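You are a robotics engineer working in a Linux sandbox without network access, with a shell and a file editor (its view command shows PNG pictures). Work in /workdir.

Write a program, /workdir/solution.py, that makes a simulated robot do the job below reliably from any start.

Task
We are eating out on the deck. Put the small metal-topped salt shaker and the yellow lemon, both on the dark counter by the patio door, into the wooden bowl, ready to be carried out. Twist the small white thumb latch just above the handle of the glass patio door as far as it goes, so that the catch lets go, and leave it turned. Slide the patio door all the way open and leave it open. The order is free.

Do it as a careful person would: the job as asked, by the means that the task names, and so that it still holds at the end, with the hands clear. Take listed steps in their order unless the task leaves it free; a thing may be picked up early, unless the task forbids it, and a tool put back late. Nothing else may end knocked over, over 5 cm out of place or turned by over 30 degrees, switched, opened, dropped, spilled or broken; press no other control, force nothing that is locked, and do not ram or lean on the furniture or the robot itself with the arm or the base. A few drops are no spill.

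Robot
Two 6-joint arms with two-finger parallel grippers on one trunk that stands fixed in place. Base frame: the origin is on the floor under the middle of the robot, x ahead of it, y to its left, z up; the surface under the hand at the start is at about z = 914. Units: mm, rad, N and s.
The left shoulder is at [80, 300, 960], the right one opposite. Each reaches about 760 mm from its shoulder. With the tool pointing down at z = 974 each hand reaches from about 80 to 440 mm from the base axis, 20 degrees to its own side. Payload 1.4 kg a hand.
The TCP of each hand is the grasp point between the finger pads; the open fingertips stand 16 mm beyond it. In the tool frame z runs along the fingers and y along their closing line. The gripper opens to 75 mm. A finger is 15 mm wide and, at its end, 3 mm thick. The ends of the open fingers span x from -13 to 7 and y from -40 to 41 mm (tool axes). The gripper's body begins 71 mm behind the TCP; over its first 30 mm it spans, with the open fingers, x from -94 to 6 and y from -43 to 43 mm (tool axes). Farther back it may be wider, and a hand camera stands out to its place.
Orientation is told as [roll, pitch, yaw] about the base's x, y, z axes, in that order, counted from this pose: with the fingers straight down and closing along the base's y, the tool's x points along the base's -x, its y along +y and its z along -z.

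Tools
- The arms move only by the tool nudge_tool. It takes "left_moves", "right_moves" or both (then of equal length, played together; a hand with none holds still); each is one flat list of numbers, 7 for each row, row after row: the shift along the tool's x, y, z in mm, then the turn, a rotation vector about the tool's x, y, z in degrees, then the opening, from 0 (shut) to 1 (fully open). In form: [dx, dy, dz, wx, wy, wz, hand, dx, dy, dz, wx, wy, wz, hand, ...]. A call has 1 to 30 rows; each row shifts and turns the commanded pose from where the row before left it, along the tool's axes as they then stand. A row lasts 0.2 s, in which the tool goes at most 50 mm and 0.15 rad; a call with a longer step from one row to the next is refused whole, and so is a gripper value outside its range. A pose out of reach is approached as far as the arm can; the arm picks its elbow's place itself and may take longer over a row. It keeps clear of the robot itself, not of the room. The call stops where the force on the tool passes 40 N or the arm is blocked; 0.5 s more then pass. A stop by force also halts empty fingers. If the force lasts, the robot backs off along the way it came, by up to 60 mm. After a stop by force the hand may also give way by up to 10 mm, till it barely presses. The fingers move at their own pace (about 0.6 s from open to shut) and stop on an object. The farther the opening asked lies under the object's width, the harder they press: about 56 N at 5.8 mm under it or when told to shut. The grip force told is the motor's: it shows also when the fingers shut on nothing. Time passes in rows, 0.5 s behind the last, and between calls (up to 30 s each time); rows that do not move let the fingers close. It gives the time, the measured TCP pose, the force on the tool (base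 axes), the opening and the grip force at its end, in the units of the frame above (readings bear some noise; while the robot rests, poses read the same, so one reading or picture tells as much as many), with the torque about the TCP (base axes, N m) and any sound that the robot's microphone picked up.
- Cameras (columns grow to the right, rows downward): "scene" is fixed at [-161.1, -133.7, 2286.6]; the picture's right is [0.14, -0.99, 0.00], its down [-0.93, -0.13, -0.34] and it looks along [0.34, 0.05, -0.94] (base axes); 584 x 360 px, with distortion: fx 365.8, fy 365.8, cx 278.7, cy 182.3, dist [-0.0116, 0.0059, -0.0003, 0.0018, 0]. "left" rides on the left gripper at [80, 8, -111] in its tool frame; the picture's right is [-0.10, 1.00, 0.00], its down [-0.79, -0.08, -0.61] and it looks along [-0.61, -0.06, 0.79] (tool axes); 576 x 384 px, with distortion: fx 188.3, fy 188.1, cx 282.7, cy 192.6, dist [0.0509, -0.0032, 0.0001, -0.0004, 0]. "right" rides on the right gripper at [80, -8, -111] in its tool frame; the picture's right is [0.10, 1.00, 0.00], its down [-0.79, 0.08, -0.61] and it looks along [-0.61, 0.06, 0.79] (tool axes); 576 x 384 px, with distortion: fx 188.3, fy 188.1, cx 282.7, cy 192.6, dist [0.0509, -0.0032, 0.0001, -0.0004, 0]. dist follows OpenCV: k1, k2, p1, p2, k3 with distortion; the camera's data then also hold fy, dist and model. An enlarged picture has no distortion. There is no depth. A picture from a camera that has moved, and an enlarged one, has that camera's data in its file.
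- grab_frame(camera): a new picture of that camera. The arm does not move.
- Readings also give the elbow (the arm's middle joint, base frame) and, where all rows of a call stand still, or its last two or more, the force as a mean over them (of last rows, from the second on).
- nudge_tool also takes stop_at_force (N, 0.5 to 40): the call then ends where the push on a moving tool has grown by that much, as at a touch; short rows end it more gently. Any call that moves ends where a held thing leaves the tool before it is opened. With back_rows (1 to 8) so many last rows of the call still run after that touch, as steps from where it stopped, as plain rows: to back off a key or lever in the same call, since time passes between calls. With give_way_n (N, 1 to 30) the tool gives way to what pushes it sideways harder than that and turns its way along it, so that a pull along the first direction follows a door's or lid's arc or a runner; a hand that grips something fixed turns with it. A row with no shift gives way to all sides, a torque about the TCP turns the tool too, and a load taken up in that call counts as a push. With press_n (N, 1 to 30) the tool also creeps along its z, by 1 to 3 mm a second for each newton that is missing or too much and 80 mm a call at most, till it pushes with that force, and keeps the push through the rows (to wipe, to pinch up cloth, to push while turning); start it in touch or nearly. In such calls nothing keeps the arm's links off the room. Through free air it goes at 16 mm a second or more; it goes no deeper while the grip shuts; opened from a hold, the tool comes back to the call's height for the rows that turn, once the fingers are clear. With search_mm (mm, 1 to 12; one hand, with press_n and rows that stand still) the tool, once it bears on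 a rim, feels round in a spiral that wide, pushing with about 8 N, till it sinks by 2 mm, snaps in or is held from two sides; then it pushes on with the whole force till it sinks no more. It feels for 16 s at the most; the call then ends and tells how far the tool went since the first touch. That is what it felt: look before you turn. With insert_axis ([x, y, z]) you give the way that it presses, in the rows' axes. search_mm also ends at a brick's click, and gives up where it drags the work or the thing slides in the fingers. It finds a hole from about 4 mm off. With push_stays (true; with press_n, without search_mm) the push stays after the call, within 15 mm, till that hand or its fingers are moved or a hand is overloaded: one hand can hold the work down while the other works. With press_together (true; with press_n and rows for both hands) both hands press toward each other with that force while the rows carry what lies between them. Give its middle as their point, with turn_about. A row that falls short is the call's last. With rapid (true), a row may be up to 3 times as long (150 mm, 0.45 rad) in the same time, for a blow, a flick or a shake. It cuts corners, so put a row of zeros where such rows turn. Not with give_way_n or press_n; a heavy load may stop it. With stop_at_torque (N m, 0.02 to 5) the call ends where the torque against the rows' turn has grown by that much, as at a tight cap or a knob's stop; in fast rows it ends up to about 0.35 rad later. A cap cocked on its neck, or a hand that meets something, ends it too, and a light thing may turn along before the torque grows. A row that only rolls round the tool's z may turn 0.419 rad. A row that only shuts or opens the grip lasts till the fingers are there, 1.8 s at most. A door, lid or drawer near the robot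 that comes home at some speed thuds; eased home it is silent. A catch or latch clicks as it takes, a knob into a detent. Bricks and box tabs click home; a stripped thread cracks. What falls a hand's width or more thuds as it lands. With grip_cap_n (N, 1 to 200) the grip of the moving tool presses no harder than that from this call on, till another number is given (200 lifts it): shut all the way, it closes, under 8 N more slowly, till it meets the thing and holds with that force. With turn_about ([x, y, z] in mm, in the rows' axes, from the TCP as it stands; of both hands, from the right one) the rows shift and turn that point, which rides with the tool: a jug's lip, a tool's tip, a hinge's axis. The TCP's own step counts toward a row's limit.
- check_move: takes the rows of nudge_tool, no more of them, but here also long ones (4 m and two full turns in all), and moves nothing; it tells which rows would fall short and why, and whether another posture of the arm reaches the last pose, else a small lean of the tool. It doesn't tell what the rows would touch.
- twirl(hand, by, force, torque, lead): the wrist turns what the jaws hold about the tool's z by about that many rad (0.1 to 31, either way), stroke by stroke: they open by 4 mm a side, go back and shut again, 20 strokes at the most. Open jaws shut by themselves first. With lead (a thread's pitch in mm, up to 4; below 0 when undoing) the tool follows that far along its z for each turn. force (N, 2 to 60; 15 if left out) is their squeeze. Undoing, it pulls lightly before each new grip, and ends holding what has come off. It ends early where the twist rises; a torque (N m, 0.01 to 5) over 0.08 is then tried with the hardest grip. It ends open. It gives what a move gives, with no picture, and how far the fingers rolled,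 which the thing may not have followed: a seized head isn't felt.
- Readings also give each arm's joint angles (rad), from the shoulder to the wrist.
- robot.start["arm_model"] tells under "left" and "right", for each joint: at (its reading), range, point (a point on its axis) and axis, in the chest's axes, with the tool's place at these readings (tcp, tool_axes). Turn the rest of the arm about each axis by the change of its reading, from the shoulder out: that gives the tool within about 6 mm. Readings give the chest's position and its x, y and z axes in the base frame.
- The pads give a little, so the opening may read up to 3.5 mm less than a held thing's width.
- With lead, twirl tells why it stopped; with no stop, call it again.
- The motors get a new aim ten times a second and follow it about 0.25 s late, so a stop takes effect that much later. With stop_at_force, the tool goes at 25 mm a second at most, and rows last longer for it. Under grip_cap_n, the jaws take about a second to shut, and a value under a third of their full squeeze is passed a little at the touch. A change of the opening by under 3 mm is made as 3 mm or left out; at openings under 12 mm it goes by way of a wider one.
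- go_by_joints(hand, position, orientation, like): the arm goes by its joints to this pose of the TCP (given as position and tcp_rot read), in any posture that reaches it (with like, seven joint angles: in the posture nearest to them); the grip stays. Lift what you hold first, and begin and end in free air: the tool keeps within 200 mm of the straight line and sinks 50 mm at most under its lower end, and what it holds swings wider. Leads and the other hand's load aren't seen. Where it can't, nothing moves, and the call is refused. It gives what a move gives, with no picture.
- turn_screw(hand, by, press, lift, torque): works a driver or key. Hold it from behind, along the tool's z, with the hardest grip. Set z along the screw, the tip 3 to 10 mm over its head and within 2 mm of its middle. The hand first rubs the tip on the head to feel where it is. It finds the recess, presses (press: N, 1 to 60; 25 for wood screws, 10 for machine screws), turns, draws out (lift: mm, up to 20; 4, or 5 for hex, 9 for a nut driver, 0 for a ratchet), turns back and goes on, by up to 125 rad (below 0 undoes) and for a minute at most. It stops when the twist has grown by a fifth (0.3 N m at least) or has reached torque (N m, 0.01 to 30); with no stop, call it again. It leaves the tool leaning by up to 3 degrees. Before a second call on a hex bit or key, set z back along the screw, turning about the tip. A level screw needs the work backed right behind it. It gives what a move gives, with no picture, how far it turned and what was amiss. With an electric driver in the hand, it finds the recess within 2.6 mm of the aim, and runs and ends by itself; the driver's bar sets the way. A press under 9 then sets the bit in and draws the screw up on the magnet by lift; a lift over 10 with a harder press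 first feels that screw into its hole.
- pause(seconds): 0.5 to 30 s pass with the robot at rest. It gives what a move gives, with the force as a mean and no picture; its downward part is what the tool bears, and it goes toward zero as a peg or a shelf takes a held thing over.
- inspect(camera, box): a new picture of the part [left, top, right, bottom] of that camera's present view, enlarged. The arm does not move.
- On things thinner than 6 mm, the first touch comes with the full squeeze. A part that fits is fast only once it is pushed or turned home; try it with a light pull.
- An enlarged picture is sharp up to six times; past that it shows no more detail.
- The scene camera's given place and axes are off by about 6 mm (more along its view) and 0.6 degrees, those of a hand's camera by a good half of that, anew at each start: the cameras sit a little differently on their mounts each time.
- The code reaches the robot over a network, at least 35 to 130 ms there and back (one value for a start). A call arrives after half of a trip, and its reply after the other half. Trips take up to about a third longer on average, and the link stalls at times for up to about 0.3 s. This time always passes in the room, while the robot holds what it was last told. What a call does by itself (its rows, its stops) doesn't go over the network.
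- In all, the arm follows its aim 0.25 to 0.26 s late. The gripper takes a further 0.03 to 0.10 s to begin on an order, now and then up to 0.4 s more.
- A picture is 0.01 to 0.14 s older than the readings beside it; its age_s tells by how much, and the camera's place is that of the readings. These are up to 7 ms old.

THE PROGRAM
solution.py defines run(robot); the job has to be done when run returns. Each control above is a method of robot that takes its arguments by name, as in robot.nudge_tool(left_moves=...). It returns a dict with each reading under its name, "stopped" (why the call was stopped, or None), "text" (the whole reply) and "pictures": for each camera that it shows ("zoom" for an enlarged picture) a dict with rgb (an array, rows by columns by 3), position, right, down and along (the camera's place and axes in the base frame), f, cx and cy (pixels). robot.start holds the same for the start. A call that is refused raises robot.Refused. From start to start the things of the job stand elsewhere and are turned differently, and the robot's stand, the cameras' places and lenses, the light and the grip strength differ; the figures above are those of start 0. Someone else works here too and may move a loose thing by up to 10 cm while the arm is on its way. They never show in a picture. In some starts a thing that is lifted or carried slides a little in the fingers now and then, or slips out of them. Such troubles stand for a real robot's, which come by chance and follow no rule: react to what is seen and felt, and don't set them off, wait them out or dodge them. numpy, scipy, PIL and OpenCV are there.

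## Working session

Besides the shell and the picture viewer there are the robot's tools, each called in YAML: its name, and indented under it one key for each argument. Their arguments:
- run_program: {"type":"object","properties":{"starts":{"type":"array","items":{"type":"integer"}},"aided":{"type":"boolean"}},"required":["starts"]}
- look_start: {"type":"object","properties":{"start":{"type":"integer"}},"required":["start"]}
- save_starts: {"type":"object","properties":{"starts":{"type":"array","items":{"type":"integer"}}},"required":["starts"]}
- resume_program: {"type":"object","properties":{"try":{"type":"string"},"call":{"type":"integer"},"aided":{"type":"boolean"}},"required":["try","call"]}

Start 0 reads:
t: 0.0
left_position: [397.1, 299.0, 885.2]
left_tcp_rot: [-0.005, 0.0, -0.005]
left_ft_force: [-0.8, -0.1, 0.6]
left_torque: [-0.01, 0.01, 0.0]
left_opening: 75.0
left_finger_force: 0.0
left_joint angles: [0.002, 0.468, 0.0, 1.627, 1.049, 1.566, -0.003]
left_elbow: [199.1, 300.1, 1195.9]
right_position: [160.5, -540.8, 984.2]
right_tcp_rot: [-0.007, 0.007, -0.005]
right_ft_force: [0.8, 0.4, -0.5]
right_torque: [-0.03, 0.02, -0.02]
right_opening: 75.0
right_finger_force: 0.0
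right_joint angles: [-1.025, 0.031, 0.0, 1.778, 1.33, 1.581, -1.019]
right_elbow: [75.0, -323.9, 1223.9]
chest position: [0.2, -0.1, 960.0]
chest axes: [[1.0, 0.0, 0.0], [0.0, 1.0, 0.0], [0.0, 0.0, 1.0]]
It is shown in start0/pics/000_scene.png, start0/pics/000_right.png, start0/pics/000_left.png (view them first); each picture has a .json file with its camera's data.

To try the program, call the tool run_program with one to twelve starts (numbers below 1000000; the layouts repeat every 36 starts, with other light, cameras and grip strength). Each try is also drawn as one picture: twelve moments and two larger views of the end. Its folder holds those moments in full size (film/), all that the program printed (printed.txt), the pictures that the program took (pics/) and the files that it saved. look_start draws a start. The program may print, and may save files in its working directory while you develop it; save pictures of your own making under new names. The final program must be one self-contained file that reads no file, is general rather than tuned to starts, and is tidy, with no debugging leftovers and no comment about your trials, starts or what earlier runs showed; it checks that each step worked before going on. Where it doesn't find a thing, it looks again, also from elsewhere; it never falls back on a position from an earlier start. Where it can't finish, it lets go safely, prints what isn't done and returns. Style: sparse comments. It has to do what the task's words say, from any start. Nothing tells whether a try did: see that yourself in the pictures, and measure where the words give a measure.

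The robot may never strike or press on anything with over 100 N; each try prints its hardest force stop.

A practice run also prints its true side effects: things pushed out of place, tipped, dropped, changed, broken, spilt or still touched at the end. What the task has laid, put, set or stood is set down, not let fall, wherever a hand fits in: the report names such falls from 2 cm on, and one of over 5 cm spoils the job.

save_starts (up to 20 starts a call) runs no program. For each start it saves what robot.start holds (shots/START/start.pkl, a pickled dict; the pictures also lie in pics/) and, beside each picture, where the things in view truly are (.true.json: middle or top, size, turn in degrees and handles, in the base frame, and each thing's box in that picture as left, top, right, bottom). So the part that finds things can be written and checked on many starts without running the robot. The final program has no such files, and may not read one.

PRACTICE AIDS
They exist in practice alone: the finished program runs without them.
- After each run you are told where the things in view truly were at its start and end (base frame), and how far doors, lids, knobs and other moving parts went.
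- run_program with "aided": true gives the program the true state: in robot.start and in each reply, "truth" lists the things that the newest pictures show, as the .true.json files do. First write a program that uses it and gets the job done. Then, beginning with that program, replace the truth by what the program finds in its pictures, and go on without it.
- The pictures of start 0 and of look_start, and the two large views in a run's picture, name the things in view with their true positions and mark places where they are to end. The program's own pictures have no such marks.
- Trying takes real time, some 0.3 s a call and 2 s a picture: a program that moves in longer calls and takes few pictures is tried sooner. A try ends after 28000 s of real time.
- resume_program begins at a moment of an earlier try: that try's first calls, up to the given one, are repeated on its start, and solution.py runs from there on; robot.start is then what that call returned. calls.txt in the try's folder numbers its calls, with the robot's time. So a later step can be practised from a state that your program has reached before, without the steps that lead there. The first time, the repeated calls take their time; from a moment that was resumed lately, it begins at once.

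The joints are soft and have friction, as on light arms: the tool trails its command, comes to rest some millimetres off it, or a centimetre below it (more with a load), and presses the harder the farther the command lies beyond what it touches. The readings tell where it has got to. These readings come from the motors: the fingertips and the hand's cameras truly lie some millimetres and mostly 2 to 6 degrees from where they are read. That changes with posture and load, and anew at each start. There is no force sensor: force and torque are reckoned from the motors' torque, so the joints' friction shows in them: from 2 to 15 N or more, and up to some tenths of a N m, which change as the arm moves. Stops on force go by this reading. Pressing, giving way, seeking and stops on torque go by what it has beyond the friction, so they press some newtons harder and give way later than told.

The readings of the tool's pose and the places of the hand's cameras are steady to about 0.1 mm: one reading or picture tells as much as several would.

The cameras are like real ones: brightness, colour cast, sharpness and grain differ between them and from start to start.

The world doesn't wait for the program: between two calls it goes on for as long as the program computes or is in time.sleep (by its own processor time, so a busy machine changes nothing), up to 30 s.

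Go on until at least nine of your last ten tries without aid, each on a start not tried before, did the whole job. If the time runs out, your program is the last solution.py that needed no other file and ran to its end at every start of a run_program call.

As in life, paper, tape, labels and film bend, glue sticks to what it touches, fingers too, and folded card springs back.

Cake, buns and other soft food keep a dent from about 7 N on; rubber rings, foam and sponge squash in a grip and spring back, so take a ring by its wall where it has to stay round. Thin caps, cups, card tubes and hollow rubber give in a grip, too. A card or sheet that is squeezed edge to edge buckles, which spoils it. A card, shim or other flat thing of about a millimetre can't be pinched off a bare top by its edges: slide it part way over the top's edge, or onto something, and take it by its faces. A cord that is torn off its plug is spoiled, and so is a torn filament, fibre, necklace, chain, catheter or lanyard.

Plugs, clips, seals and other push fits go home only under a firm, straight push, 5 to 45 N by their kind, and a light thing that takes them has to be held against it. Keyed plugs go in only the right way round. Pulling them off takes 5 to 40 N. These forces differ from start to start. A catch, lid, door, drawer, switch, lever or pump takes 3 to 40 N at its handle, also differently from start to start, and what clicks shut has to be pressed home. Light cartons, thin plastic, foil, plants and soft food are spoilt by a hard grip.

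```bash
cd /workdir; ls -laR . | head -50; cat start0/pics/*.json; nproc; free -g; python3 -c "import cv2, numpy, scipy; print(cv2.__version__, numpy.__version__, scipy.__version__)"; pip list 2>/dev/null
```

```text
.:
total 16
drwxr-xr-x  4 agent agent 4096 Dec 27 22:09 .
drwxr-xr-x 22 root  root  4096 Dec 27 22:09 ..
drwxr-xr-x  2 agent agent 4096 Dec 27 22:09 pics
drwxr-xr-x  3 agent agent 4096 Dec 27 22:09 start0

./pics:
total 8
drwxr-xr-x 2 agent agent 4096 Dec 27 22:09 .
drwxr-xr-x 4 agent agent 4096 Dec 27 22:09 ..

./start0:
total 12
drwxr-xr-x 3 agent agent 4096 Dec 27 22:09 .
drwxr-xr-x 4 agent agent 4096 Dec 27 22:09 ..
drwxr-xr-x 2 agent agent 4096 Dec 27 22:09 pics

./start0/pics:
total 1000
drwxr-xr-x 2 agent agent   4096 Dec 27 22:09 .
drwxr-xr-x 3 agent agent   4096 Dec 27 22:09 ..
-rw-r--r-- 1 agent agent    274 Jan  1  1970 000_left.json
-rw-r--r-- 1 agent agent 328835 Jan  1  1970 000_left.png
-rw-r--r-- 1 agent agent    276 Jan  1  1970 000_right.json
-rw-r--r-- 1 agent agent 329056 Jan  1  1970 000_right.png
-rw-r--r-- 1 agent agent    277 Jan  1  1970 000_scene.json
-rw-r--r-- 1 agent agent 337342 Jan  1  1970 000_scene.png
{"position": [317.0, 308.0, 995.0], "right": [0.1023, 0.9947, -0.0047], "down": [0.7869, -0.078, 0.6121], "along": [0.6085, -0.0663, -0.7907], "f": 188.3, "cx": 282.7, "cy": 192.6, "fy": 188.1, "dist": [0.0509, -0.0032, 0.0001, -0.0004, 0], "model": "radial", "age_s": 0.05}{"position": [81.4, -547.3, 1095.7], "right": [-0.0929, 0.9957, -0.0057], "down": [0.7919, 0.0773, 0.6058], "along": [0.6037, 0.0517, -0.7956], "f": 188.3, "cx": 282.7, "cy": 192.6, "fy": 188.1, "dist": [0.0509, -0.0032, 0.0001, -0.0004, 0], "model": "radial", "age_s": 0.042}{"position": [-161.1, -133.7, 2286.6], "right": [0.1395, -0.9902, 0.0], "down": [-0.9317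, -0.1313, -0.3387], "along": [0.3354, 0.0473, -0.9409], "f": 365.8, "cx": 278.7, "cy": 182.3, "fy": 365.8, "dist": [-0.0116, 0.0059, -0.0003, 0.0018, 0], "model": "radial", "age_s": 0.048}2
               total        used        free      shared  buff/cache   available
Mem:               3           0           3           0           0           3
Swap:              0           0           0
4.12.0 2.3.5 1.16.1
```

View /workdir/start0/pics/000_scene.png

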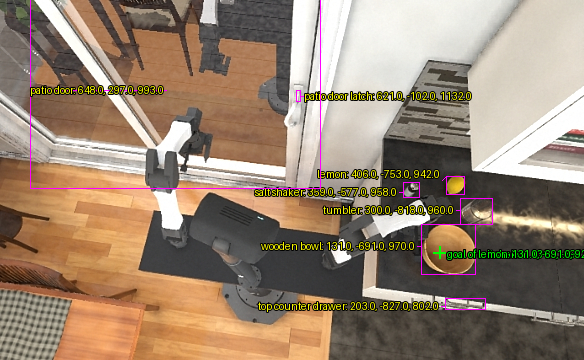

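View /workdir/start0/pics/000_left.png

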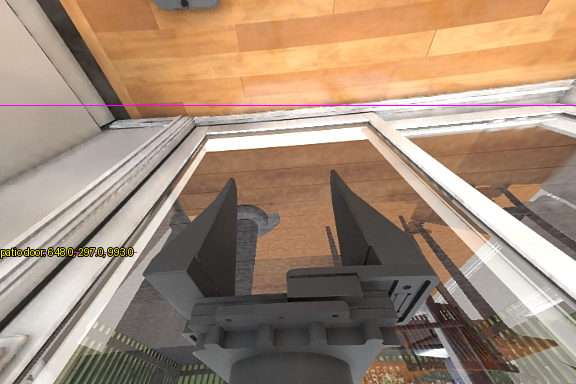

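View /workdir/start0/pics/000_right.png

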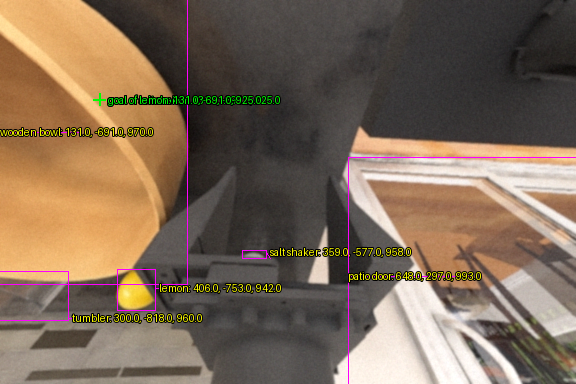

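save_starts:
  starts: [0,1,2,3,4,5,6,7,8,9,10,11,12,13,14,15,16,17,18,19]

```text
shots/0: start.pkl, pics/000_scene.true.json, pics/000_right.true.json, pics/000_left.true.json
shots/1: start.pkl, pics/000_scene.true.json, pics/000_right.true.json, pics/000_left.true.json
shots/2: start.pkl, pics/000_scene.true.json, pics/000_right.true.json, pics/000_left.true.json
shots/3: start.pkl, pics/000_scene.true.json, pics/000_right.true.json, pics/000_left.true.json
shots/4: start.pkl, pics/000_scene.true.json, pics/000_right.true.json, pics/000_left.true.json
shots/5: start.pkl, pics/000_scene.true.json, pics/000_right.true.json, pics/000_left.true.json
start 6: the simulator could not run this start; take another
start 7: the simulator could not run this start; take another
shots/8: start.pkl, pics/000_scene.true.json, pics/000_right.true.json, pics/000_left.true.json
shots/9: start.pkl, pics/000_scene.true.json, pics/000_right.true.json, pics/000_left.true.json
shots/10: start.pkl, pics/000_scene.true.json, pics/000_right.true.json, pics/000_left.true.json
shots/11: start.pkl, pics/000_scene.true.json, pics/000_right.true.json, pics/000_left.true.json
shots/12: start.pkl, pics/000_scene.true.json, pics/000_right.true.json, pics/000_left.true.json
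shots/13: start.pkl, pics/000_scene.true.json, pics/000_right.true.json, pics/000_left.true.json
shots/14: start.pkl, pics/000_scene.true.json, pics/000_right.true.json, pics/000_left.true.json
start 15: the simulator could not run this start; take another
start 16: the simulator could not run this start; take another
shots/17: start.pkl, pics/000_scene.true.json, pics/000_right.true.json, pics/000_left.true.json
shots/18: start.pkl, pics/000_scene.true.json, pics/000_right.true.json, pics/000_left.true.json
shots/19: start.pkl, pics/000_scene.true.json, pics/000_right.true.json, pics/000_left.true.json
```

look_start:
  start: 1

```text
t: 0.0
left_position: [397.8, 300.1, 886.3]
left_tcp_rot: [-0.005, -0.005, -0.002]
left_ft_force: [0.1, 0.7, 0.4]
left_torque: [-0.02, 0.0, 0.01]
left_opening: 75.1
left_finger_force: 0.2
left_joint angles: [-0.003, 0.464, 0.0, 1.625, 1.047, 1.566, -0.005]
left_elbow: [198.1, 300.0, 1196.2]
right_position: [170.9, -536.8, 984.8]
right_tcp_rot: [-0.005, 0.007, -0.002]
right_ft_force: [-0.2, 0.2, 0.4]
right_torque: [-0.02, 0.02, 0.0]
right_opening: 75.1
right_finger_force: 0.0
right_joint angles: [-0.986, 0.04, 0.0, 1.766, 1.333, 1.58, -0.984]
right_elbow: [77.1, -325.9, 1224.0]
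chest position: [-0.0, 0.1, 960.0]
chest axes: [[1.0, 0.0, 0.0], [0.0, 1.0, 0.0], [0.0, 0.0, 1.0]]
pictures: runs/002_start1/pics/000_scene.png, runs/002_start1/pics/000_right.png, runs/002_start1/pics/000_left.png
```

```bash
cd /workdir; ls -R shots/0 runs; for f in shots/0/pics/*.true.json; do echo $f; cat $f; echo; done; python3 -c "
import pickle
d=pickle.load(open('shots/0/start.pkl','rb'))
for k,v in d.items():
    if k=='pictures':
        for c,p in v.items(): print(c,{a:(b if a!='rgb' else b.shape) for a,b in p.items()})
    else: print(k,':',v)
"
```

```text
runs:
002_start1

runs/002_start1:
pics

runs/002_start1/pics:
000_left.json
000_left.png
000_right.json
000_right.png
000_scene.json
000_scene.png

shots/0:
pics
start.pkl

shots/0/pics:
000_left.json
000_left.png
000_left.true.json
000_right.json
000_right.png
000_right.true.json
000_scene.json
000_scene.png
000_scene.true.json
shots/0/pics/000_left.true.json
{"time_s": 0.0, "things": [{"name": "salt shaker", "centre": [359.0, -577.0, 958.0], "size": [42.0, 42.0, 88.0], "yaw": -38.0, "tilt": 0, "foot_top_z": [914.0, 1002.0]}, {"name": "wooden bowl", "centre": [131.0, -691.0, 970.0], "size": [176.0, 172.0, 111.0], "yaw": 84.0, "tilt": 0, "foot_top_z": [914.0, 1025.0]}, {"name": "lemon", "centre": [406.0, -753.0, 942.0], "size": [84.0, 58.0, 57.0], "yaw": -28.0, "tilt": 0, "foot_top_z": [914.0, 971.0]}, {"name": "patio door latch", "centre": [621.0, -102.0, 1132.0], "handles": [[604.0, -94.0, 1118.0]], "moves": "turns", "axis": [-1.0, 0.0, 0.0], "pivot": [620.0, -94.0, 1140.0], "now": -0.0, "shut_open": [0.0, 50.0]}, {"name": "patio door", "centre": [648.0, 297.0, 993.0], "handles": [[571.0, -59.0, 990.0]], "moves": "slides", "axis": [0.0, 1.0, 0.0], "now": 0.0, "shut_open": [0.0, 740.0], "box": [-31, 105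, 595, 401]}, {"name": "tumbler", "centre": [300.0, -818.0, 960.0], "size": [80.0, 78.0, 92.0], "yaw": -90.0, "tilt": 0, "foot_top_z": [914.0, 1006.0]}, {"name": "top counter drawer", "centre": [203.0, -827.0, 802.0], "handles": [[-34.0, -827.0, 835.0]], "moves": "slides", "axis": [-1.0, 0.0, 0.0], "now": 0.0, "shut_open": [0.0, 400.0]}]}
shots/0/pics/000_right.true.json
{"time_s": 0.0, "things": [{"name": "salt shaker", "centre": [359.0, -577.0, 958.0], "size": [42.0, 42.0, 88.0], "yaw": -38.0, "tilt": 0, "foot_top_z": [914.0, 1002.0], "box": [242, 250, 266, 258]}, {"name": "wooden bowl", "centre": [131.0, -691.0, 970.0], "size": [176.0, 172.0, 111.0], "yaw": 84.0, "tilt": 0, "foot_top_z": [914.0, 1025.0], "box": [-31, -16, 187, 284]}, {"name": "lemon", "centre": [406.0, -753.0, 942.0], "size": [84.0, 58.0, 57.0], "yaw": -28.0, "tilt": 0, "foot_top_z": [914.0, 971.0], "box": [117, 269, 155, 310]}, {"name": "patio door latch", "centre": [621.0, -102.0, 1132.0], "handles": [[604.0, -94.0, 1118.0]], "moves": "turns", "axis": [-1.0, 0.0, 0.0], "pivot": [620.0, -94.0, 1140.0], "now": -0.0, "shut_open": [0.0, 50.0]}, {"name": "patio door", "centre": [648.0, 297.0, 993.0], "handles": [[571.0, -59.0, 990.0]], "moves": "slides", "axis": [0.0, 1.0, 0.0], "now": 0.0, "shut_open": [0.0, 740.0], "box": [348, 157, 595, 401]}, {"name": "tumbler", "centre": [300.0, -818.0, 960.0], "size": [80.0, 78.0, 92.0], "yaw": -90.0, "tilt": 0, "foot_top_z": [914.0, 1006.0], "box": [-25, 271, 68, 320]}, {"name": "top counter drawer", "centre": [203.0, -827.0, 802.0], "handles": [[-34.0, -827.0, 835.0]], "moves": "slides", "axis": [-1.0, 0.0, 0.0], "now": 0.0, "shut_open": [0.0, 400.0]}]}
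shots/0/pics/000_scene.true.json
{"time_s": 0.0, "things": [{"name": "salt shaker", "centre": [359.0, -577.0, 958.0], "size": [42.0, 42.0, 88.0], "yaw": -38.0, "tilt": 0, "foot_top_z": [914.0, 1002.0], "box": [403, 182, 419, 197]}, {"name": "wooden bowl", "centre": [131.0, -691.0, 970.0], "size": [176.0, 172.0, 111.0], "yaw": 84.0, "tilt": 0, "foot_top_z": [914.0, 1025.0], "box": [421, 224, 475, 274]}, {"name": "lemon", "centre": [406.0, -753.0, 942.0], "size": [84.0, 58.0, 57.0], "yaw": -28.0, "tilt": 0, "foot_top_z": [914.0, 971.0], "box": [446, 176, 464, 194]}, {"name": "patio door latch", "centre": [621.0, -102.0, 1132.0], "handles": [[604.0, -94.0, 1118.0]], "moves": "turns", "axis": [-1.0, 0.0, 0.0], "pivot": [620.0, -94.0, 1140.0], "now": -0.0, "shut_open": [0.0, 50.0], "box": [296, 90, 300, 101]}, {"name": "patio door", "centre": [648.0, 297.0, 993.0], "handles": [[571.0, -59.0, 990.0]], "moves": "slides", "axis": [0.0, 1.0, 0.0], "now": 0.0, "shut_open": [0.0, 740.0], "box": [30, -6, 320, 188]}, {"name": "tumbler", "centre": [300.0, -818.0, 960.0], "size": [80.0, 78.0, 92.0], "yaw": -90.0, "tilt": 0, "foot_top_z": [914.0, 1006.0], "box": [460, 198, 492, 224]}, {"name": "top counter drawer", "centre": [203.0, -827.0, 802.0], "handles": [[-34.0, -827.0, 835.0]], "moves": "slides", "axis": [-1.0, 0.0, 0.0], "now": 0.0, "shut_open": [0.0, 400.0], "box": [445, 298, 485, 309]}]}
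stopped : None
text : t: 0.0
left_position: [397.1, 299.0, 885.2]
left_tcp_rot: [-0.005, 0.0, -0.005]
left_ft_force: [-0.8, -0.1, 0.6]
left_torque: [-0.01, 0.01, 0.0]
left_opening: 75.0
left_finger_force: 0.0
left_joint angles: [0.002, 0.468, 0.0, 1.627, 1.049, 1.566, -0.003]
left_elbow: [199.1, 300.1, 1195.9]
right_position: [160.5, -540.8, 984.2]
right_tcp_rot: [-0.007, 0.007, -0.005]
right_ft_force: [0.8, 0.4, -0.5]
right_torque: [-0.03, 0.02, -0.02]
right_opening: 75.0
right_finger_force: 0.0
right_joint angles: [-1.025, 0.031, 0.0, 1.778, 1.33, 1.581, -1.019]
right_elbow: [75.0, -323.9, 1223.9]
chest position: [0.2, -0.1, 960.0]
chest axes: [[1.0, 0.0, 0.0], [0.0, 1.0, 0.0], [0.0, 0.0, 1.0]]
t : 0.0
left_position : [397.1, 299.0, 885.2]
left_tcp_rot : [-0.005, 0.0, -0.005]
left_ft_force : [-0.8, -0.1, 0.6]
left_torque : [-0.01, 0.01, 0.0]
left_opening : 75.0
left_finger_force : 0.0
left_joint angles : [0.002, 0.468, 0.0, 1.627, 1.049, 1.566, -0.003]
left_elbow : [199.1, 300.1, 1195.9]
right_position : [160.5, -540.8, 984.2]
right_tcp_rot : [-0.007, 0.007, -0.005]
right_ft_force : [0.8, 0.4, -0.5]
right_torque : [-0.03, 0.02, -0.02]
right_opening : 75.0
right_finger_force : 0.0
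right_joint angles : [-1.025, 0.031, 0.0, 1.778, 1.33, 1.581, -1.019]
right_elbow : [75.0, -323.9, 1223.9]
chest position : [0.2, -0.1, 960.0]
chest axes : [[1.0, 0.0, 0.0], [0.0, 1.0, 0.0], [0.0, 0.0, 1.0]]
scene {'position': array([-161.1, -133.7, 2286.6]), 'right': array([ 0.1395, -0.9902,  0.    ]), 'down': array([-0.9317, -0.1313, -0.3387]), 'along': array([ 0.3354,  0.0473, -0.9409]), 'f': 365.8, 'cx': 278.7, 'cy': 182.3, 'fy': 365.8, 'dist': array([-0.0116,  0.0059, -0.0003,  0.0018,  0.    ]), 'model': 'radial', 'age_s': 0.048, 'rgb': (360, 584, 3)}
right {'position': array([  81.4, -547.3, 1095.7]), 'right': array([-0.0929,  0.9957, -0.0057]), 'down': array([0.7919, 0.0773, 0.6058]), 'along': array([ 0.6037,  0.0517, -0.7956]), 'f': 188.3, 'cx': 282.7, 'cy': 192.6, 'fy': 188.1, 'dist': array([ 0.0509, -0.0032,  0.0001, -0.0004,  0.    ]), 'model': 'radial', 'age_s': 0.042, 'rgb': (384, 576, 3)}
left {'position': array([317., 308., 995.]), 'right': array([ 0.1023,  0.9947, -0.0047]), 'down': array([ 0.7869, -0.078 ,  0.6121]), 'along': array([ 0.6085, -0.0663, -0.7907]), 'f': 188.3, 'cx': 282.7, 'cy': 192.6, 'fy': 188.1, 'dist': array([ 0.0509, -0.0032,  0.0001, -0.0004,  0.    ]), 'model': 'radial', 'age_s': 0.05, 'rgb': (384, 576, 3)}
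arm_model : {'left': {'at': [0.00087, 0.46722, 0.0, 1.62612, 1.04824, 1.56573, -0.00401], 'range': [[-2.58309, 3.01942], [-1.53589, 2.05949], [0.0, 0.0], [0.03491, 3.05433], [-1.53589, 1.53589], [0.03491, 3.10669], [-2.05949, 2.05949]], 'point': [[60.0, 300.0, -40.9], [80.0, 300.0, 0.0], [80.0, 300.0, 0.0], [198.9, 299.8, 235.7], [441.2, 299.6, 165.4], [480.7, 299.6, 91.4], [441.2, 299.5, 56.1]], 'axis': [[0.0, 0.0, -1.0], [0.0009, 1.0, 0.0], [0.0, 0.0, 0.0], [0.0009, 1.0, 0.0], [0.0009, 1.0, 0.0], [1.0, -0.0009, -0.0001], [0.0001, 0.005, 1.0]], 'slides': [False, False, False, False, False, False, False], 'tcp': [397.1, 299.0, -74.9], 'tool_axes': [[-1.0, 0.0049, 0.0001], [0.0049, 1.0, -0.005], [-0.0001, -0.005, -1.0]]}, 'right': {'at': [-1.02416, 0.03142, 0.0, 1.77832, 1.32977, 1.58057, -1.01945], 'range': [[-2.58309, 3.01942], [-1.53589, 2.05949], [0.0, 0.0], [0.03491, 3.05433], [-1.53589, 1.53589], [0.03491, 3.10669], [-2.05949, 2.05949]], 'point': [[60.0, -300.0, -40.9], [70.4, -317.1, 0.0], [70.4, -317.1, 0.0], [74.7, -324.2, 263.9], [205.8, -539.6, 264.2], [226.4, -573.5, 190.3], [205.6, -540.0, 154.9]], 'axis': [[0.0, 0.0, 1.0], [0.8543, 0.5198, 0.0], [0.0, 0.0, 0.0], [0.8543, 0.5198, 0.0], [0.8543, 0.5198, 0.0], [-0.5198, 0.8543, -0.0022], [-0.0072, -0.0069, -1.0]], 'slides': [False, False, False, False, False, False, False], 'tcp': [160.7, -540.7, 24.2], 'tool_axes': [[-1.0, 0.0049, 0.0072], [0.0048, 1.0, -0.0069], [-0.0072, -0.0069, -1.0]]}}
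```

save_starts:
  starts: [20,21,22,23,24,25,26,27,28,29,30,31,32,33,34,35,42,43,51,52]

```text
start 20: the simulator could not run this start; take another
shots/21: start.pkl, pics/000_scene.true.json, pics/000_right.true.json, pics/000_left.true.json
shots/22: start.pkl, pics/000_scene.true.json, pics/000_right.true.json, pics/000_left.true.json
start 23: the simulator could not run this start; take another
shots/24: start.pkl, pics/000_scene.true.json, pics/000_right.true.json, pics/000_left.true.json
shots/25: start.pkl, pics/000_scene.true.json, pics/000_right.true.json, pics/000_left.true.json
shots/26: start.pkl, pics/000_scene.true.json, pics/000_right.true.json, pics/000_left.true.json
shots/27: start.pkl, pics/000_scene.true.json, pics/000_right.true.json, pics/000_left.true.json
shots/28: start.pkl, pics/000_scene.true.json, pics/000_right.true.json, pics/000_left.true.json
shots/29: start.pkl, pics/000_scene.true.json, pics/000_right.true.json, pics/000_left.true.json
shots/30: start.pkl, pics/000_scene.true.json, pics/000_right.true.json, pics/000_left.true.json
shots/31: start.pkl, pics/000_scene.true.json, pics/000_right.true.json, pics/000_left.true.json
start 32: the simulator could not run this start; take another
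shots/33: start.pkl, pics/000_scene.true.json, pics/000_right.true.json, pics/000_left.true.json
start 34: the simulator could not run this start; take another
shots/35: start.pkl, pics/000_scene.true.json, pics/000_right.true.json, pics/000_left.true.json
start 42: the simulator could not run this start; take another
start 43: the simulator could not run this start; take another
start 51: the simulator could not run this start; take another
shots/52: start.pkl, pics/000_scene.true.json, pics/000_right.true.json, pics/000_left.true.json
```

View /workdir/runs/002_start1/pics/000_scene.png

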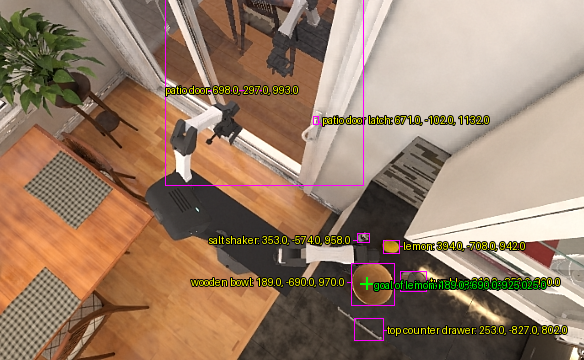

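```bash
cd /workdir; cat > tab.py <<'E'
import json,glob,os,pickle,numpy as np
S=sorted(int(x) for x in os.listdir('shots'))
for s in S:
    if not os.path.exists(f'shots/{s}/start.pkl'): continue
    t={x['name']:x for x in json.load(open(f'shots/{s}/pics/000_scene.true.json'))['things']}
    d=pickle.load(open(f'shots/{s}/start.pkl','rb'))
    c=d['pictures']['scene']
    def f(n):
        x=t.get(n)
        return '-' if x is None else f"{[int(v) for v in x['centre']]} {[int(v) for v in x['size']]} y{x['yaw']:.0f}"
    print(s,'| salt',f('salt shaker'),'| lem',f('lemon'),'| bowl',f('wooden bowl'),'| tum',f('tumbler'))
    print('     latch',t['patio door latch']['pivot'],t['patio door latch']['axis'],t['patio door latch']['shut_open'],'door',t['patio door']['handles'],t['patio door']['axis'],t['patio door']['shut_open'],'cam',c['position'],c['f'],'R',d['right_position'],'L',d['left_position'], [n for n in t if n not in ('salt shaker','lemon','wooden bowl','tumbler','patio door','patio door latch','top counter drawer')])
E
python3 tab.py
cat > mont.py <<'E'
import sys,cv2,numpy as np
def mont(files,out,cols=3,labels=None,scale=1):
    ims=[]
    for i,f in enumerate(files):
        im=cv2.imread(f) if isinstance(f,str) else f.copy()
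        if scale!=1: im=cv2.resize(im,None,fx=scale,fy=scale,interpolation=cv2.INTER_AREA if scale<1 else cv2.INTER_CUBIC)
        if labels: cv2.putText(im,str(labels[i]),(4,18),0,0.6,(0,0,255),2)
        ims.append(im)
    h=max(i.shape[0] for i in ims);w=max(i.shape[1] for i in ims)
    rows=(len(ims)+cols-1)//cols
    M=np.zeros((rows*h,cols*w,3),np.uint8)
    for k,im in enumerate(ims):
        M[k//cols*h:k//cols*h+im.shape[0],k%cols*w:k%cols*w+im.shape[1]]=im
    cv2.imwrite(out,M)
if __name__=='__main__':
    mont(sys.argv[3:],sys.argv[1],int(sys.argv[2]),[f.split('/')[-1][:-4] for f in sys.argv[3:]])
E
mkdir -p v; python3 -c "
from mont import *
import os
S=sorted(int(x) for x in os.listdir('shots') if os.path.exists(f'shots/{x}/start.pkl'))
print(S)
for k in range(0,len(S),12):
    mont([f'shots/{s}/pics/000_scene.png' for s in S[k:k+12]],f'v/m{k//12}.png',3,S[k:k+12])
"
```

```text
0 | salt [359, -577, 958] [42, 42, 88] y-38 | lem [406, -753, 942] [84, 58, 57] y-28 | bowl [131, -691, 970] [176, 172, 111] y84 | tum [300, -818, 960] [80, 78, 92] y-90
     latch [620.0, -94.0, 1140.0] [-1.0, 0.0, 0.0] [0.0, 50.0] door [[571.0, -59.0, 990.0]] [0.0, 1.0, 0.0] [0.0, 740.0] cam [-161.1 -133.7 2286.6] 365.8 R [160.5, -540.8, 984.2] L [397.1, 299.0, 885.2] []
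1 | salt [353, -574, 958] [42, 42, 88] y8 | lem [394, -708, 942] [84, 58, 57] y116 | bowl [189, -690, 970] [176, 172, 111] y169 | tum [310, -850, 960] [80, 78, 92] y-90
     latch [670.0, -94.0, 1140.0] [-1.0, 0.0, 0.0] [0.0, 50.0] door [[621.0, -59.0, 990.0]] [0.0, 1.0, 0.0] [0.0, 740.0] cam [  22.6 -316.2 2266. ] 273.8 R [170.9, -536.8, 984.8] L [397.8, 300.1, 886.3] []
2 | salt [431, -607, 958] [42, 42, 88] y-53 | lem [476, -781, 942] [84, 58, 57] y85 | bowl [187, -656, 970] [176, 172, 111] y88 | tum -
     latch [720.0, -144.0, 1140.0] [-1.0, 0.0, 0.0] [0.0, 50.0] door [[671.0, -109.0, 990.0]] [0.0, 1.0, 0.0] [0.0, 740.0] cam [  53.4 -339.9 2286.9] 284.6 R [397.0, -300.5, 884.9] L [393.6, 299.0, 891.7] []
3 | salt [462, -584, 958] [42, 42, 88] y118 | lem [485, -776, 942] [84, 58, 57] y66 | bowl [205, -695, 970] [176, 172, 111] y-174 | tum [345, -900, 960] [80, 78, 92] y-90
     latch [720.0, -144.0, 1140.0] [-1.0, 0.0, 0.0] [0.0, 50.0] door [[671.0, -109.0, 990.0]] [0.0, 1.0, 0.0] [0.0, 740.0] cam [ -64.1  -94.8 2281.1] 366.0 R [166.9, -538.8, 984.7] L [399.0, 299.6, 886.4] []
4 | salt [383, -540, 958] [42, 42, 88] y-157 | lem [413, -734, 942] [84, 58, 57] y-18 | bowl [166, -670, 970] [176, 172, 111] y48 | tum -
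     latch [670.0, -94.0, 1140.0] [-1.0, 0.0, 0.0] [0.0, 50.0] door [[621.0, -59.0, 990.0]] [0.0, 1.0, 0.0] [0.0, 740.0] cam [-281.2 -392.6 2118.2] 347.3 R [396.6, -301.7, 884.2] L [397.1, 296.8, 885.2] []
5 | salt [448, -596, 958] [42, 42, 88] y21 | lem [456, -739, 942] [84, 58, 57] y-92 | bowl [255, -690, 970] [176, 172, 111] y-123 | tum [350, -888, 960] [80, 78, 92] y-90
     latch [670.0, -94.0, 1140.0] [-1.0, 0.0, 0.0] [0.0, 50.0] door [[621.0, -59.0, 990.0]] [0.0, 1.0, 0.0] [0.0, 740.0] cam [   9.   -64.2 2294.5] 352.0 R [174.2, -535.7, 984.3] L [398.0, 297.9, 885.2] []
8 | salt [378, -517, 958] [42, 42, 88] y165 | lem [389, -723, 942] [84, 58, 57] y87 | bowl [179, -683, 970] [176, 172, 111] y-99 | tum [350, -901, 960] [80, 78, 92] y-90
     latch [670.0, -94.0, 1140.0] [-1.0, 0.0, 0.0] [0.0, 50.0] door [[621.0, -59.0, 990.0]] [0.0, 1.0, 0.0] [0.0, 740.0] cam [ -77.4  218.3 2244.2] 355.3 R [174.9, -535.1, 984.5] L [393.7, 297.5, 892.3] []
9 | salt [405, -635, 958] [42, 42, 88] y87 | lem [438, -712, 942] [84, 58, 57] y14 | bowl [185, -666, 970] [176, 172, 111] y-115 | tum -
     latch [670.0, -144.0, 1140.0] [-1.0, 0.0, 0.0] [0.0, 50.0] door [[621.0, -109.0, 990.0]] [0.0, 1.0, 0.0] [0.0, 740.0] cam [ -22.5   52.3 2256.3] 350.1 R [398.2, -301.0, 884.0] L [397.4, 296.7, 884.7] []
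10 | salt [427, -575, 958] [42, 42, 88] y115 | lem [351, -738, 942] [84, 58, 57] y111 | bowl [160, -658, 970] [176, 172, 111] y13 | tum -
     latch [670.0, -94.0, 1140.0] [-1.0, 0.0, 0.0] [0.0, 50.0] door [[621.0, -59.0, 990.0]] [0.0, 1.0, 0.0] [0.0, 740.0] cam [-199.7 -690.3 2013.9] 314.4 R [397.5, -302.1, 884.6] L [399.3, 299.2, 886.0] []
11 | salt [392, -513, 958] [42, 42, 88] y-110 | lem [458, -748, 942] [84, 58, 57] y89 | bowl [276, -715, 970] [176, 172, 111] y-166 | tum [350, -904, 960] [80, 78, 92] y-90
     latch [670.0, -94.0, 1140.0] [-1.0, 0.0, 0.0] [0.0, 50.0] door [[621.0, -59.0, 990.0]] [0.0, 1.0, 0.0] [0.0, 740.0] cam [-244.5 -407.7 2120.4] 389.4 R [176.3, -533.9, 989.5] L [394.6, 298.5, 888.5] []
12 | salt [439, -492, 958] [42, 42, 88] y-73 | lem [466, -701, 942] [84, 58, 57] y-145 | bowl [231, -661, 970] [176, 172, 111] y-15 | tum -
     latch [670.0, -94.0, 1140.0] [-1.0, 0.0, 0.0] [0.0, 50.0] door [[621.0, -59.0, 990.0]] [0.0, 1.0, 0.0] [0.0, 740.0] cam [  47.1 -160.7 2283.6] 335.3 R [396.7, -300.3, 884.2] L [397.9, 299.4, 884.8] []
13 | salt [461, -554, 958] [42, 42, 88] y35 | lem [423, -718, 942] [84, 58, 57] y162 | bowl [206, -658, 970] [176, 172, 111] y-96 | tum -
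     latch [720.0, -144.0, 1140.0] [-1.0, 0.0, 0.0] [0.0, 50.0] door [[671.0, -109.0, 990.0]] [0.0, 1.0, 0.0] [0.0, 740.0] cam [3.0000e-01 1.4910e+02 2.2408e+03] 358.7 R [398.2, -300.7, 885.1] L [398.8, 300.8, 885.8] []
14 | salt [443, -572, 958] [42, 42, 88] y-57 | lem [438, -714, 942] [84, 58, 57] y32 | bowl [236, -694, 970] [176, 172, 111] y-153 | tum [400, -867, 960] [80, 78, 92] y-90
     latch [720.0, -144.0, 1140.0] [-1.0, 0.0, 0.0] [0.0, 50.0] door [[671.0, -109.0, 990.0]] [0.0, 1.0, 0.0] [0.0, 740.0] cam [-211.1 -480.4 2080.5] 339.5 R [170.2, -537.4, 984.0] L [397.5, 298.9, 886.1] []
17 | salt [601, -99, 958] [42, 42, 88] y49 | lem [723, -201, 942] [84, 58, 57] y-114 | bowl [515, -315, 970] [176, 172, 111] y-28 | tum -
     latch [540.0, 407.0, 1140.0] [-0.71, -0.71, 0.0] [0.0, 50.0] door [[481.0, 397.0, 990.0]] [-0.71, 0.71, 0.0] [0.0, 740.0] cam [ 126.4  -10.8 2277.1] 287.1 R [300.9, -245.8, 884.1] L [397.7, 302.6, 885.0] []
18 | salt [414, -639, 958] [42, 42, 88] y75 | lem [466, -733, 942] [84, 58, 57] y-138 | bowl [218, -684, 970] [176, 172, 111] y40 | tum [350, -904, 960] [80, 78, 92] y-90
     latch [670.0, -94.0, 1140.0] [-1.0, 0.0, 0.0] [0.0, 50.0] door [[621.0, -59.0, 990.0]] [0.0, 1.0, 0.0] [0.0, 740.0] cam [-304.9 -694.5 1925.2] 348.2 R [170.3, -537.4, 984.1] L [398.2, 299.9, 885.3] []
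19 | salt [454, -647, 958] [42, 42, 88] y84 | lem [486, -745, 942] [84, 58, 57] y83 | bowl [239, -687, 970] [176, 172, 111] y-106 | tum -
     latch [720.0, -144.0, 1140.0] [-1.0, 0.0, 0.0] [0.0, 50.0] door [[671.0, -109.0, 990.0]] [0.0, 1.0, 0.0] [0.0, 740.0] cam [ -30.3  -12.2 2259.6] 353.7 R [166.7, -539.0, 984.4] L [397.4, 300.2, 885.3] []
21 | salt [360, -679, 958] [42, 42, 88] y16 | lem [417, -794, 942] [84, 58, 57] y-35 | bowl [212, -696, 970] [176, 172, 111] y170 | tum -
     latch [670.0, -144.0, 1140.0] [-1.0, 0.0, 0.0] [0.0, 50.0] door [[621.0, -109.0, 990.0]] [0.0, 1.0, 0.0] [0.0, 740.0] cam [ -57.8 -225.9 2286.7] 372.0 R [159.6, -541.1, 984.4] L [397.2, 297.5, 885.7] []
22 | salt [499, -573, 958] [42, 42, 88] y122 | lem [460, -780, 942] [84, 58, 57] y-124 | bowl [258, -612, 970] [176, 172, 111] y53 | tum [400, -949, 960] [80, 78, 92] y-90
     latch [720.0, -144.0, 1140.0] [-1.0, 0.0, 0.0] [0.0, 50.0] door [[671.0, -109.0, 990.0]] [0.0, 1.0, 0.0] [0.0, 740.0] cam [  86.1  -38.6 2307.7] 387.7 R [104.1, -639.8, 986.4] L [396.2, 300.2, 887.8] []
24 | salt [443, -581, 958] [42, 42, 88] y180 | lem [454, -730, 942] [84, 58, 57] y-18 | bowl [239, -667, 970] [176, 172, 111] y-78 | tum [308, -850, 960] [80, 78, 92] y-90
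     latch [670.0, -94.0, 1140.0] [-1.0, 0.0, 0.0] [0.0, 50.0] door [[621.0, -59.0, 990.0]] [0.0, 1.0, 0.0] [0.0, 740.0] cam [ -53.1  -28.9 2275.6] 357.1 R [104.3, -550.6, 988.2] L [397.8, 297.9, 885.2] []
25 | salt [433, -620, 958] [42, 42, 88] y40 | lem [424, -756, 942] [84, 58, 57] y-155 | bowl [214, -648, 970] [176, 172, 111] y137 | tum -
     latch [720.0, -144.0, 1140.0] [-1.0, 0.0, 0.0] [0.0, 50.0] door [[671.0, -109.0, 990.0]] [0.0, 1.0, 0.0] [0.0, 740.0] cam [ 164.3  290.  2267.3] 317.8 R [394.1, -300.9, 884.4] L [397.3, 300.5, 885.6] []
26 | salt [329, -541, 958] [42, 42, 88] y-6 | lem [258, -688, 942] [84, 58, 57] y-133 | bowl [45, -655, 970] [176, 172, 111] y-54 | tum [197, -850, 960] [80, 78, 92] y-90
     latch [570.0, -94.0, 1140.0] [-1.0, 0.0, 0.0] [0.0, 50.0] door [[521.0, -59.0, 990.0]] [0.0, 1.0, 0.0] [0.0, 740.0] cam [ -41.9 -406.3 2249.1] 259.7 R [158.0, -536.8, 981.0] L [397.1, 300.0, 884.8] []
27 | salt [381, -637, 958] [42, 42, 88] y95 | lem [375, -726, 942] [84, 58, 57] y99 | bowl [158, -678, 970] [176, 172, 111] y133 | tum -
     latch [670.0, -94.0, 1140.0] [-1.0, 0.0, 0.0] [0.0, 50.0] door [[621.0, -59.0, 990.0]] [0.0, 1.0, 0.0] [0.0, 740.0] cam [ 110.4  195.9 2309.1] 361.6 R [397.9, -297.7, 884.4] L [397.5, 301.9, 885.5] []
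28 | salt [366, -665, 958] [42, 42, 88] y144 | lem [350, -779, 942] [84, 58, 57] y148 | bowl [101, -704, 970] [176, 172, 111] y-93 | tum [300, -932, 960] [80, 78, 92] y-90
     latch [620.0, -144.0, 1140.0] [-1.0, 0.0, 0.0] [0.0, 50.0] door [[571.0, -109.0, 990.0]] [0.0, 1.0, 0.0] [0.0, 740.0] cam [ -57.8 -401.8 2273.8] 287.5 R [159.6, -541.0, 984.8] L [399.9, 299.8, 893.8] []
29 | salt [461, -458, 958] [42, 42, 88] y-130 | lem [463, -668, 942] [84, 58, 57] y-93 | bowl [294, -609, 970] [176, 172, 111] y32 | tum [384, -800, 960] [80, 78, 92] y-90
     latch [670.0, -44.0, 1140.0] [-1.0, 0.0, 0.0] [0.0, 50.0] door [[621.0, -9.0, 990.0]] [0.0, 1.0, 0.0] [0.0, 740.0] cam [  33.5   71.1 2267.7] 355.4 R [132.5, -545.4, 988.1] L [397.4, 299.8, 885.2] []
30 | salt [395, -638, 958] [42, 42, 88] y-70 | lem [403, -799, 942] [84, 58, 57] y121 | bowl [119, -699, 970] [176, 172, 111] y-21 | tum [300, -954, 960] [80, 78, 92] y-90
     latch [620.0, -144.0, 1140.0] [-1.0, 0.0, 0.0] [0.0, 50.0] door [[571.0, -109.0, 990.0]] [0.0, 1.0, 0.0] [0.0, 740.0] cam [ -83.8  200.3 2296.7] 375.8 R [159.7, -541.1, 983.9] L [396.9, 300.6, 885.3] []
31 | salt [422, -659, 958] [42, 42, 88] y-156 | lem [374, -750, 942] [84, 58, 57] y-147 | bowl [124, -704, 970] [176, 172, 111] y92 | tum [285, -900, 960] [80, 78, 92] y-90
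     latch [670.0, -144.0, 1140.0] [-1.0, 0.0, 0.0] [0.0, 50.0] door [[621.0, -109.0, 990.0]] [0.0, 1.0, 0.0] [0.0, 740.0] cam [  34.9  -23.5 2313.9] 346.0 R [159.9, -541.3, 984.1] L [397.6, 299.6, 885.5] []
33 | salt [427, -543, 958] [42, 42, 88] y-22 | lem [483, -739, 942] [84, 58, 57] y-98 | bowl [173, -704, 970] [176, 172, 111] y58 | tum [353, -900, 960] [80, 78, 92] y-90
     latch [720.0, -144.0, 1140.0] [-1.0, 0.0, 0.0] [0.0, 50.0] door [[671.0, -109.0, 990.0]] [0.0, 1.0, 0.0] [0.0, 740.0] cam [ -511.6 -1088.5  1928.8] 467.6 R [168.6, -537.8, 984.1] L [396.7, 299.6, 885.8] []
35 | salt [369, -636, 958] [42, 42, 88] y-155 | lem [408, -741, 942] [84, 58, 57] y-49 | bowl [168, -660, 970] [176, 172, 111] y-87 | tum -
     latch [620.0, -94.0, 1140.0] [-1.0, 0.0, 0.0] [0.0, 50.0] door [[571.0, -59.0, 990.0]] [0.0, 1.0, 0.0] [0.0, 740.0] cam [ -92.1  129.  2294.6] 359.6 R [398.0, -297.4, 884.5] L [396.8, 299.9, 885.4] []
52 | salt [463, -642, 958] [42, 42, 88] y138 | lem [456, -728, 942] [84, 58, 57] y8 | bowl [234, -669, 970] [176, 172, 111] y-124 | tum -
     latch [670.0, -94.0, 1140.0] [-1.0, 0.0, 0.0] [0.0, 50.0] door [[621.0, -59.0, 990.0]] [0.0, 1.0, 0.0] [0.0, 740.0] cam [ 142.4  117.8 2310.5] 376.3 R [101.4, -546.3, 986.1] L [398.8, 299.3, 885.1] []
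[0, 1, 2, 3, 4, 5, 8, 9, 10, 11, 12, 13, 14, 17, 18, 19, 21, 22, 24, 25, 26, 27, 28, 29, 30, 31, 33, 35, 52]
```

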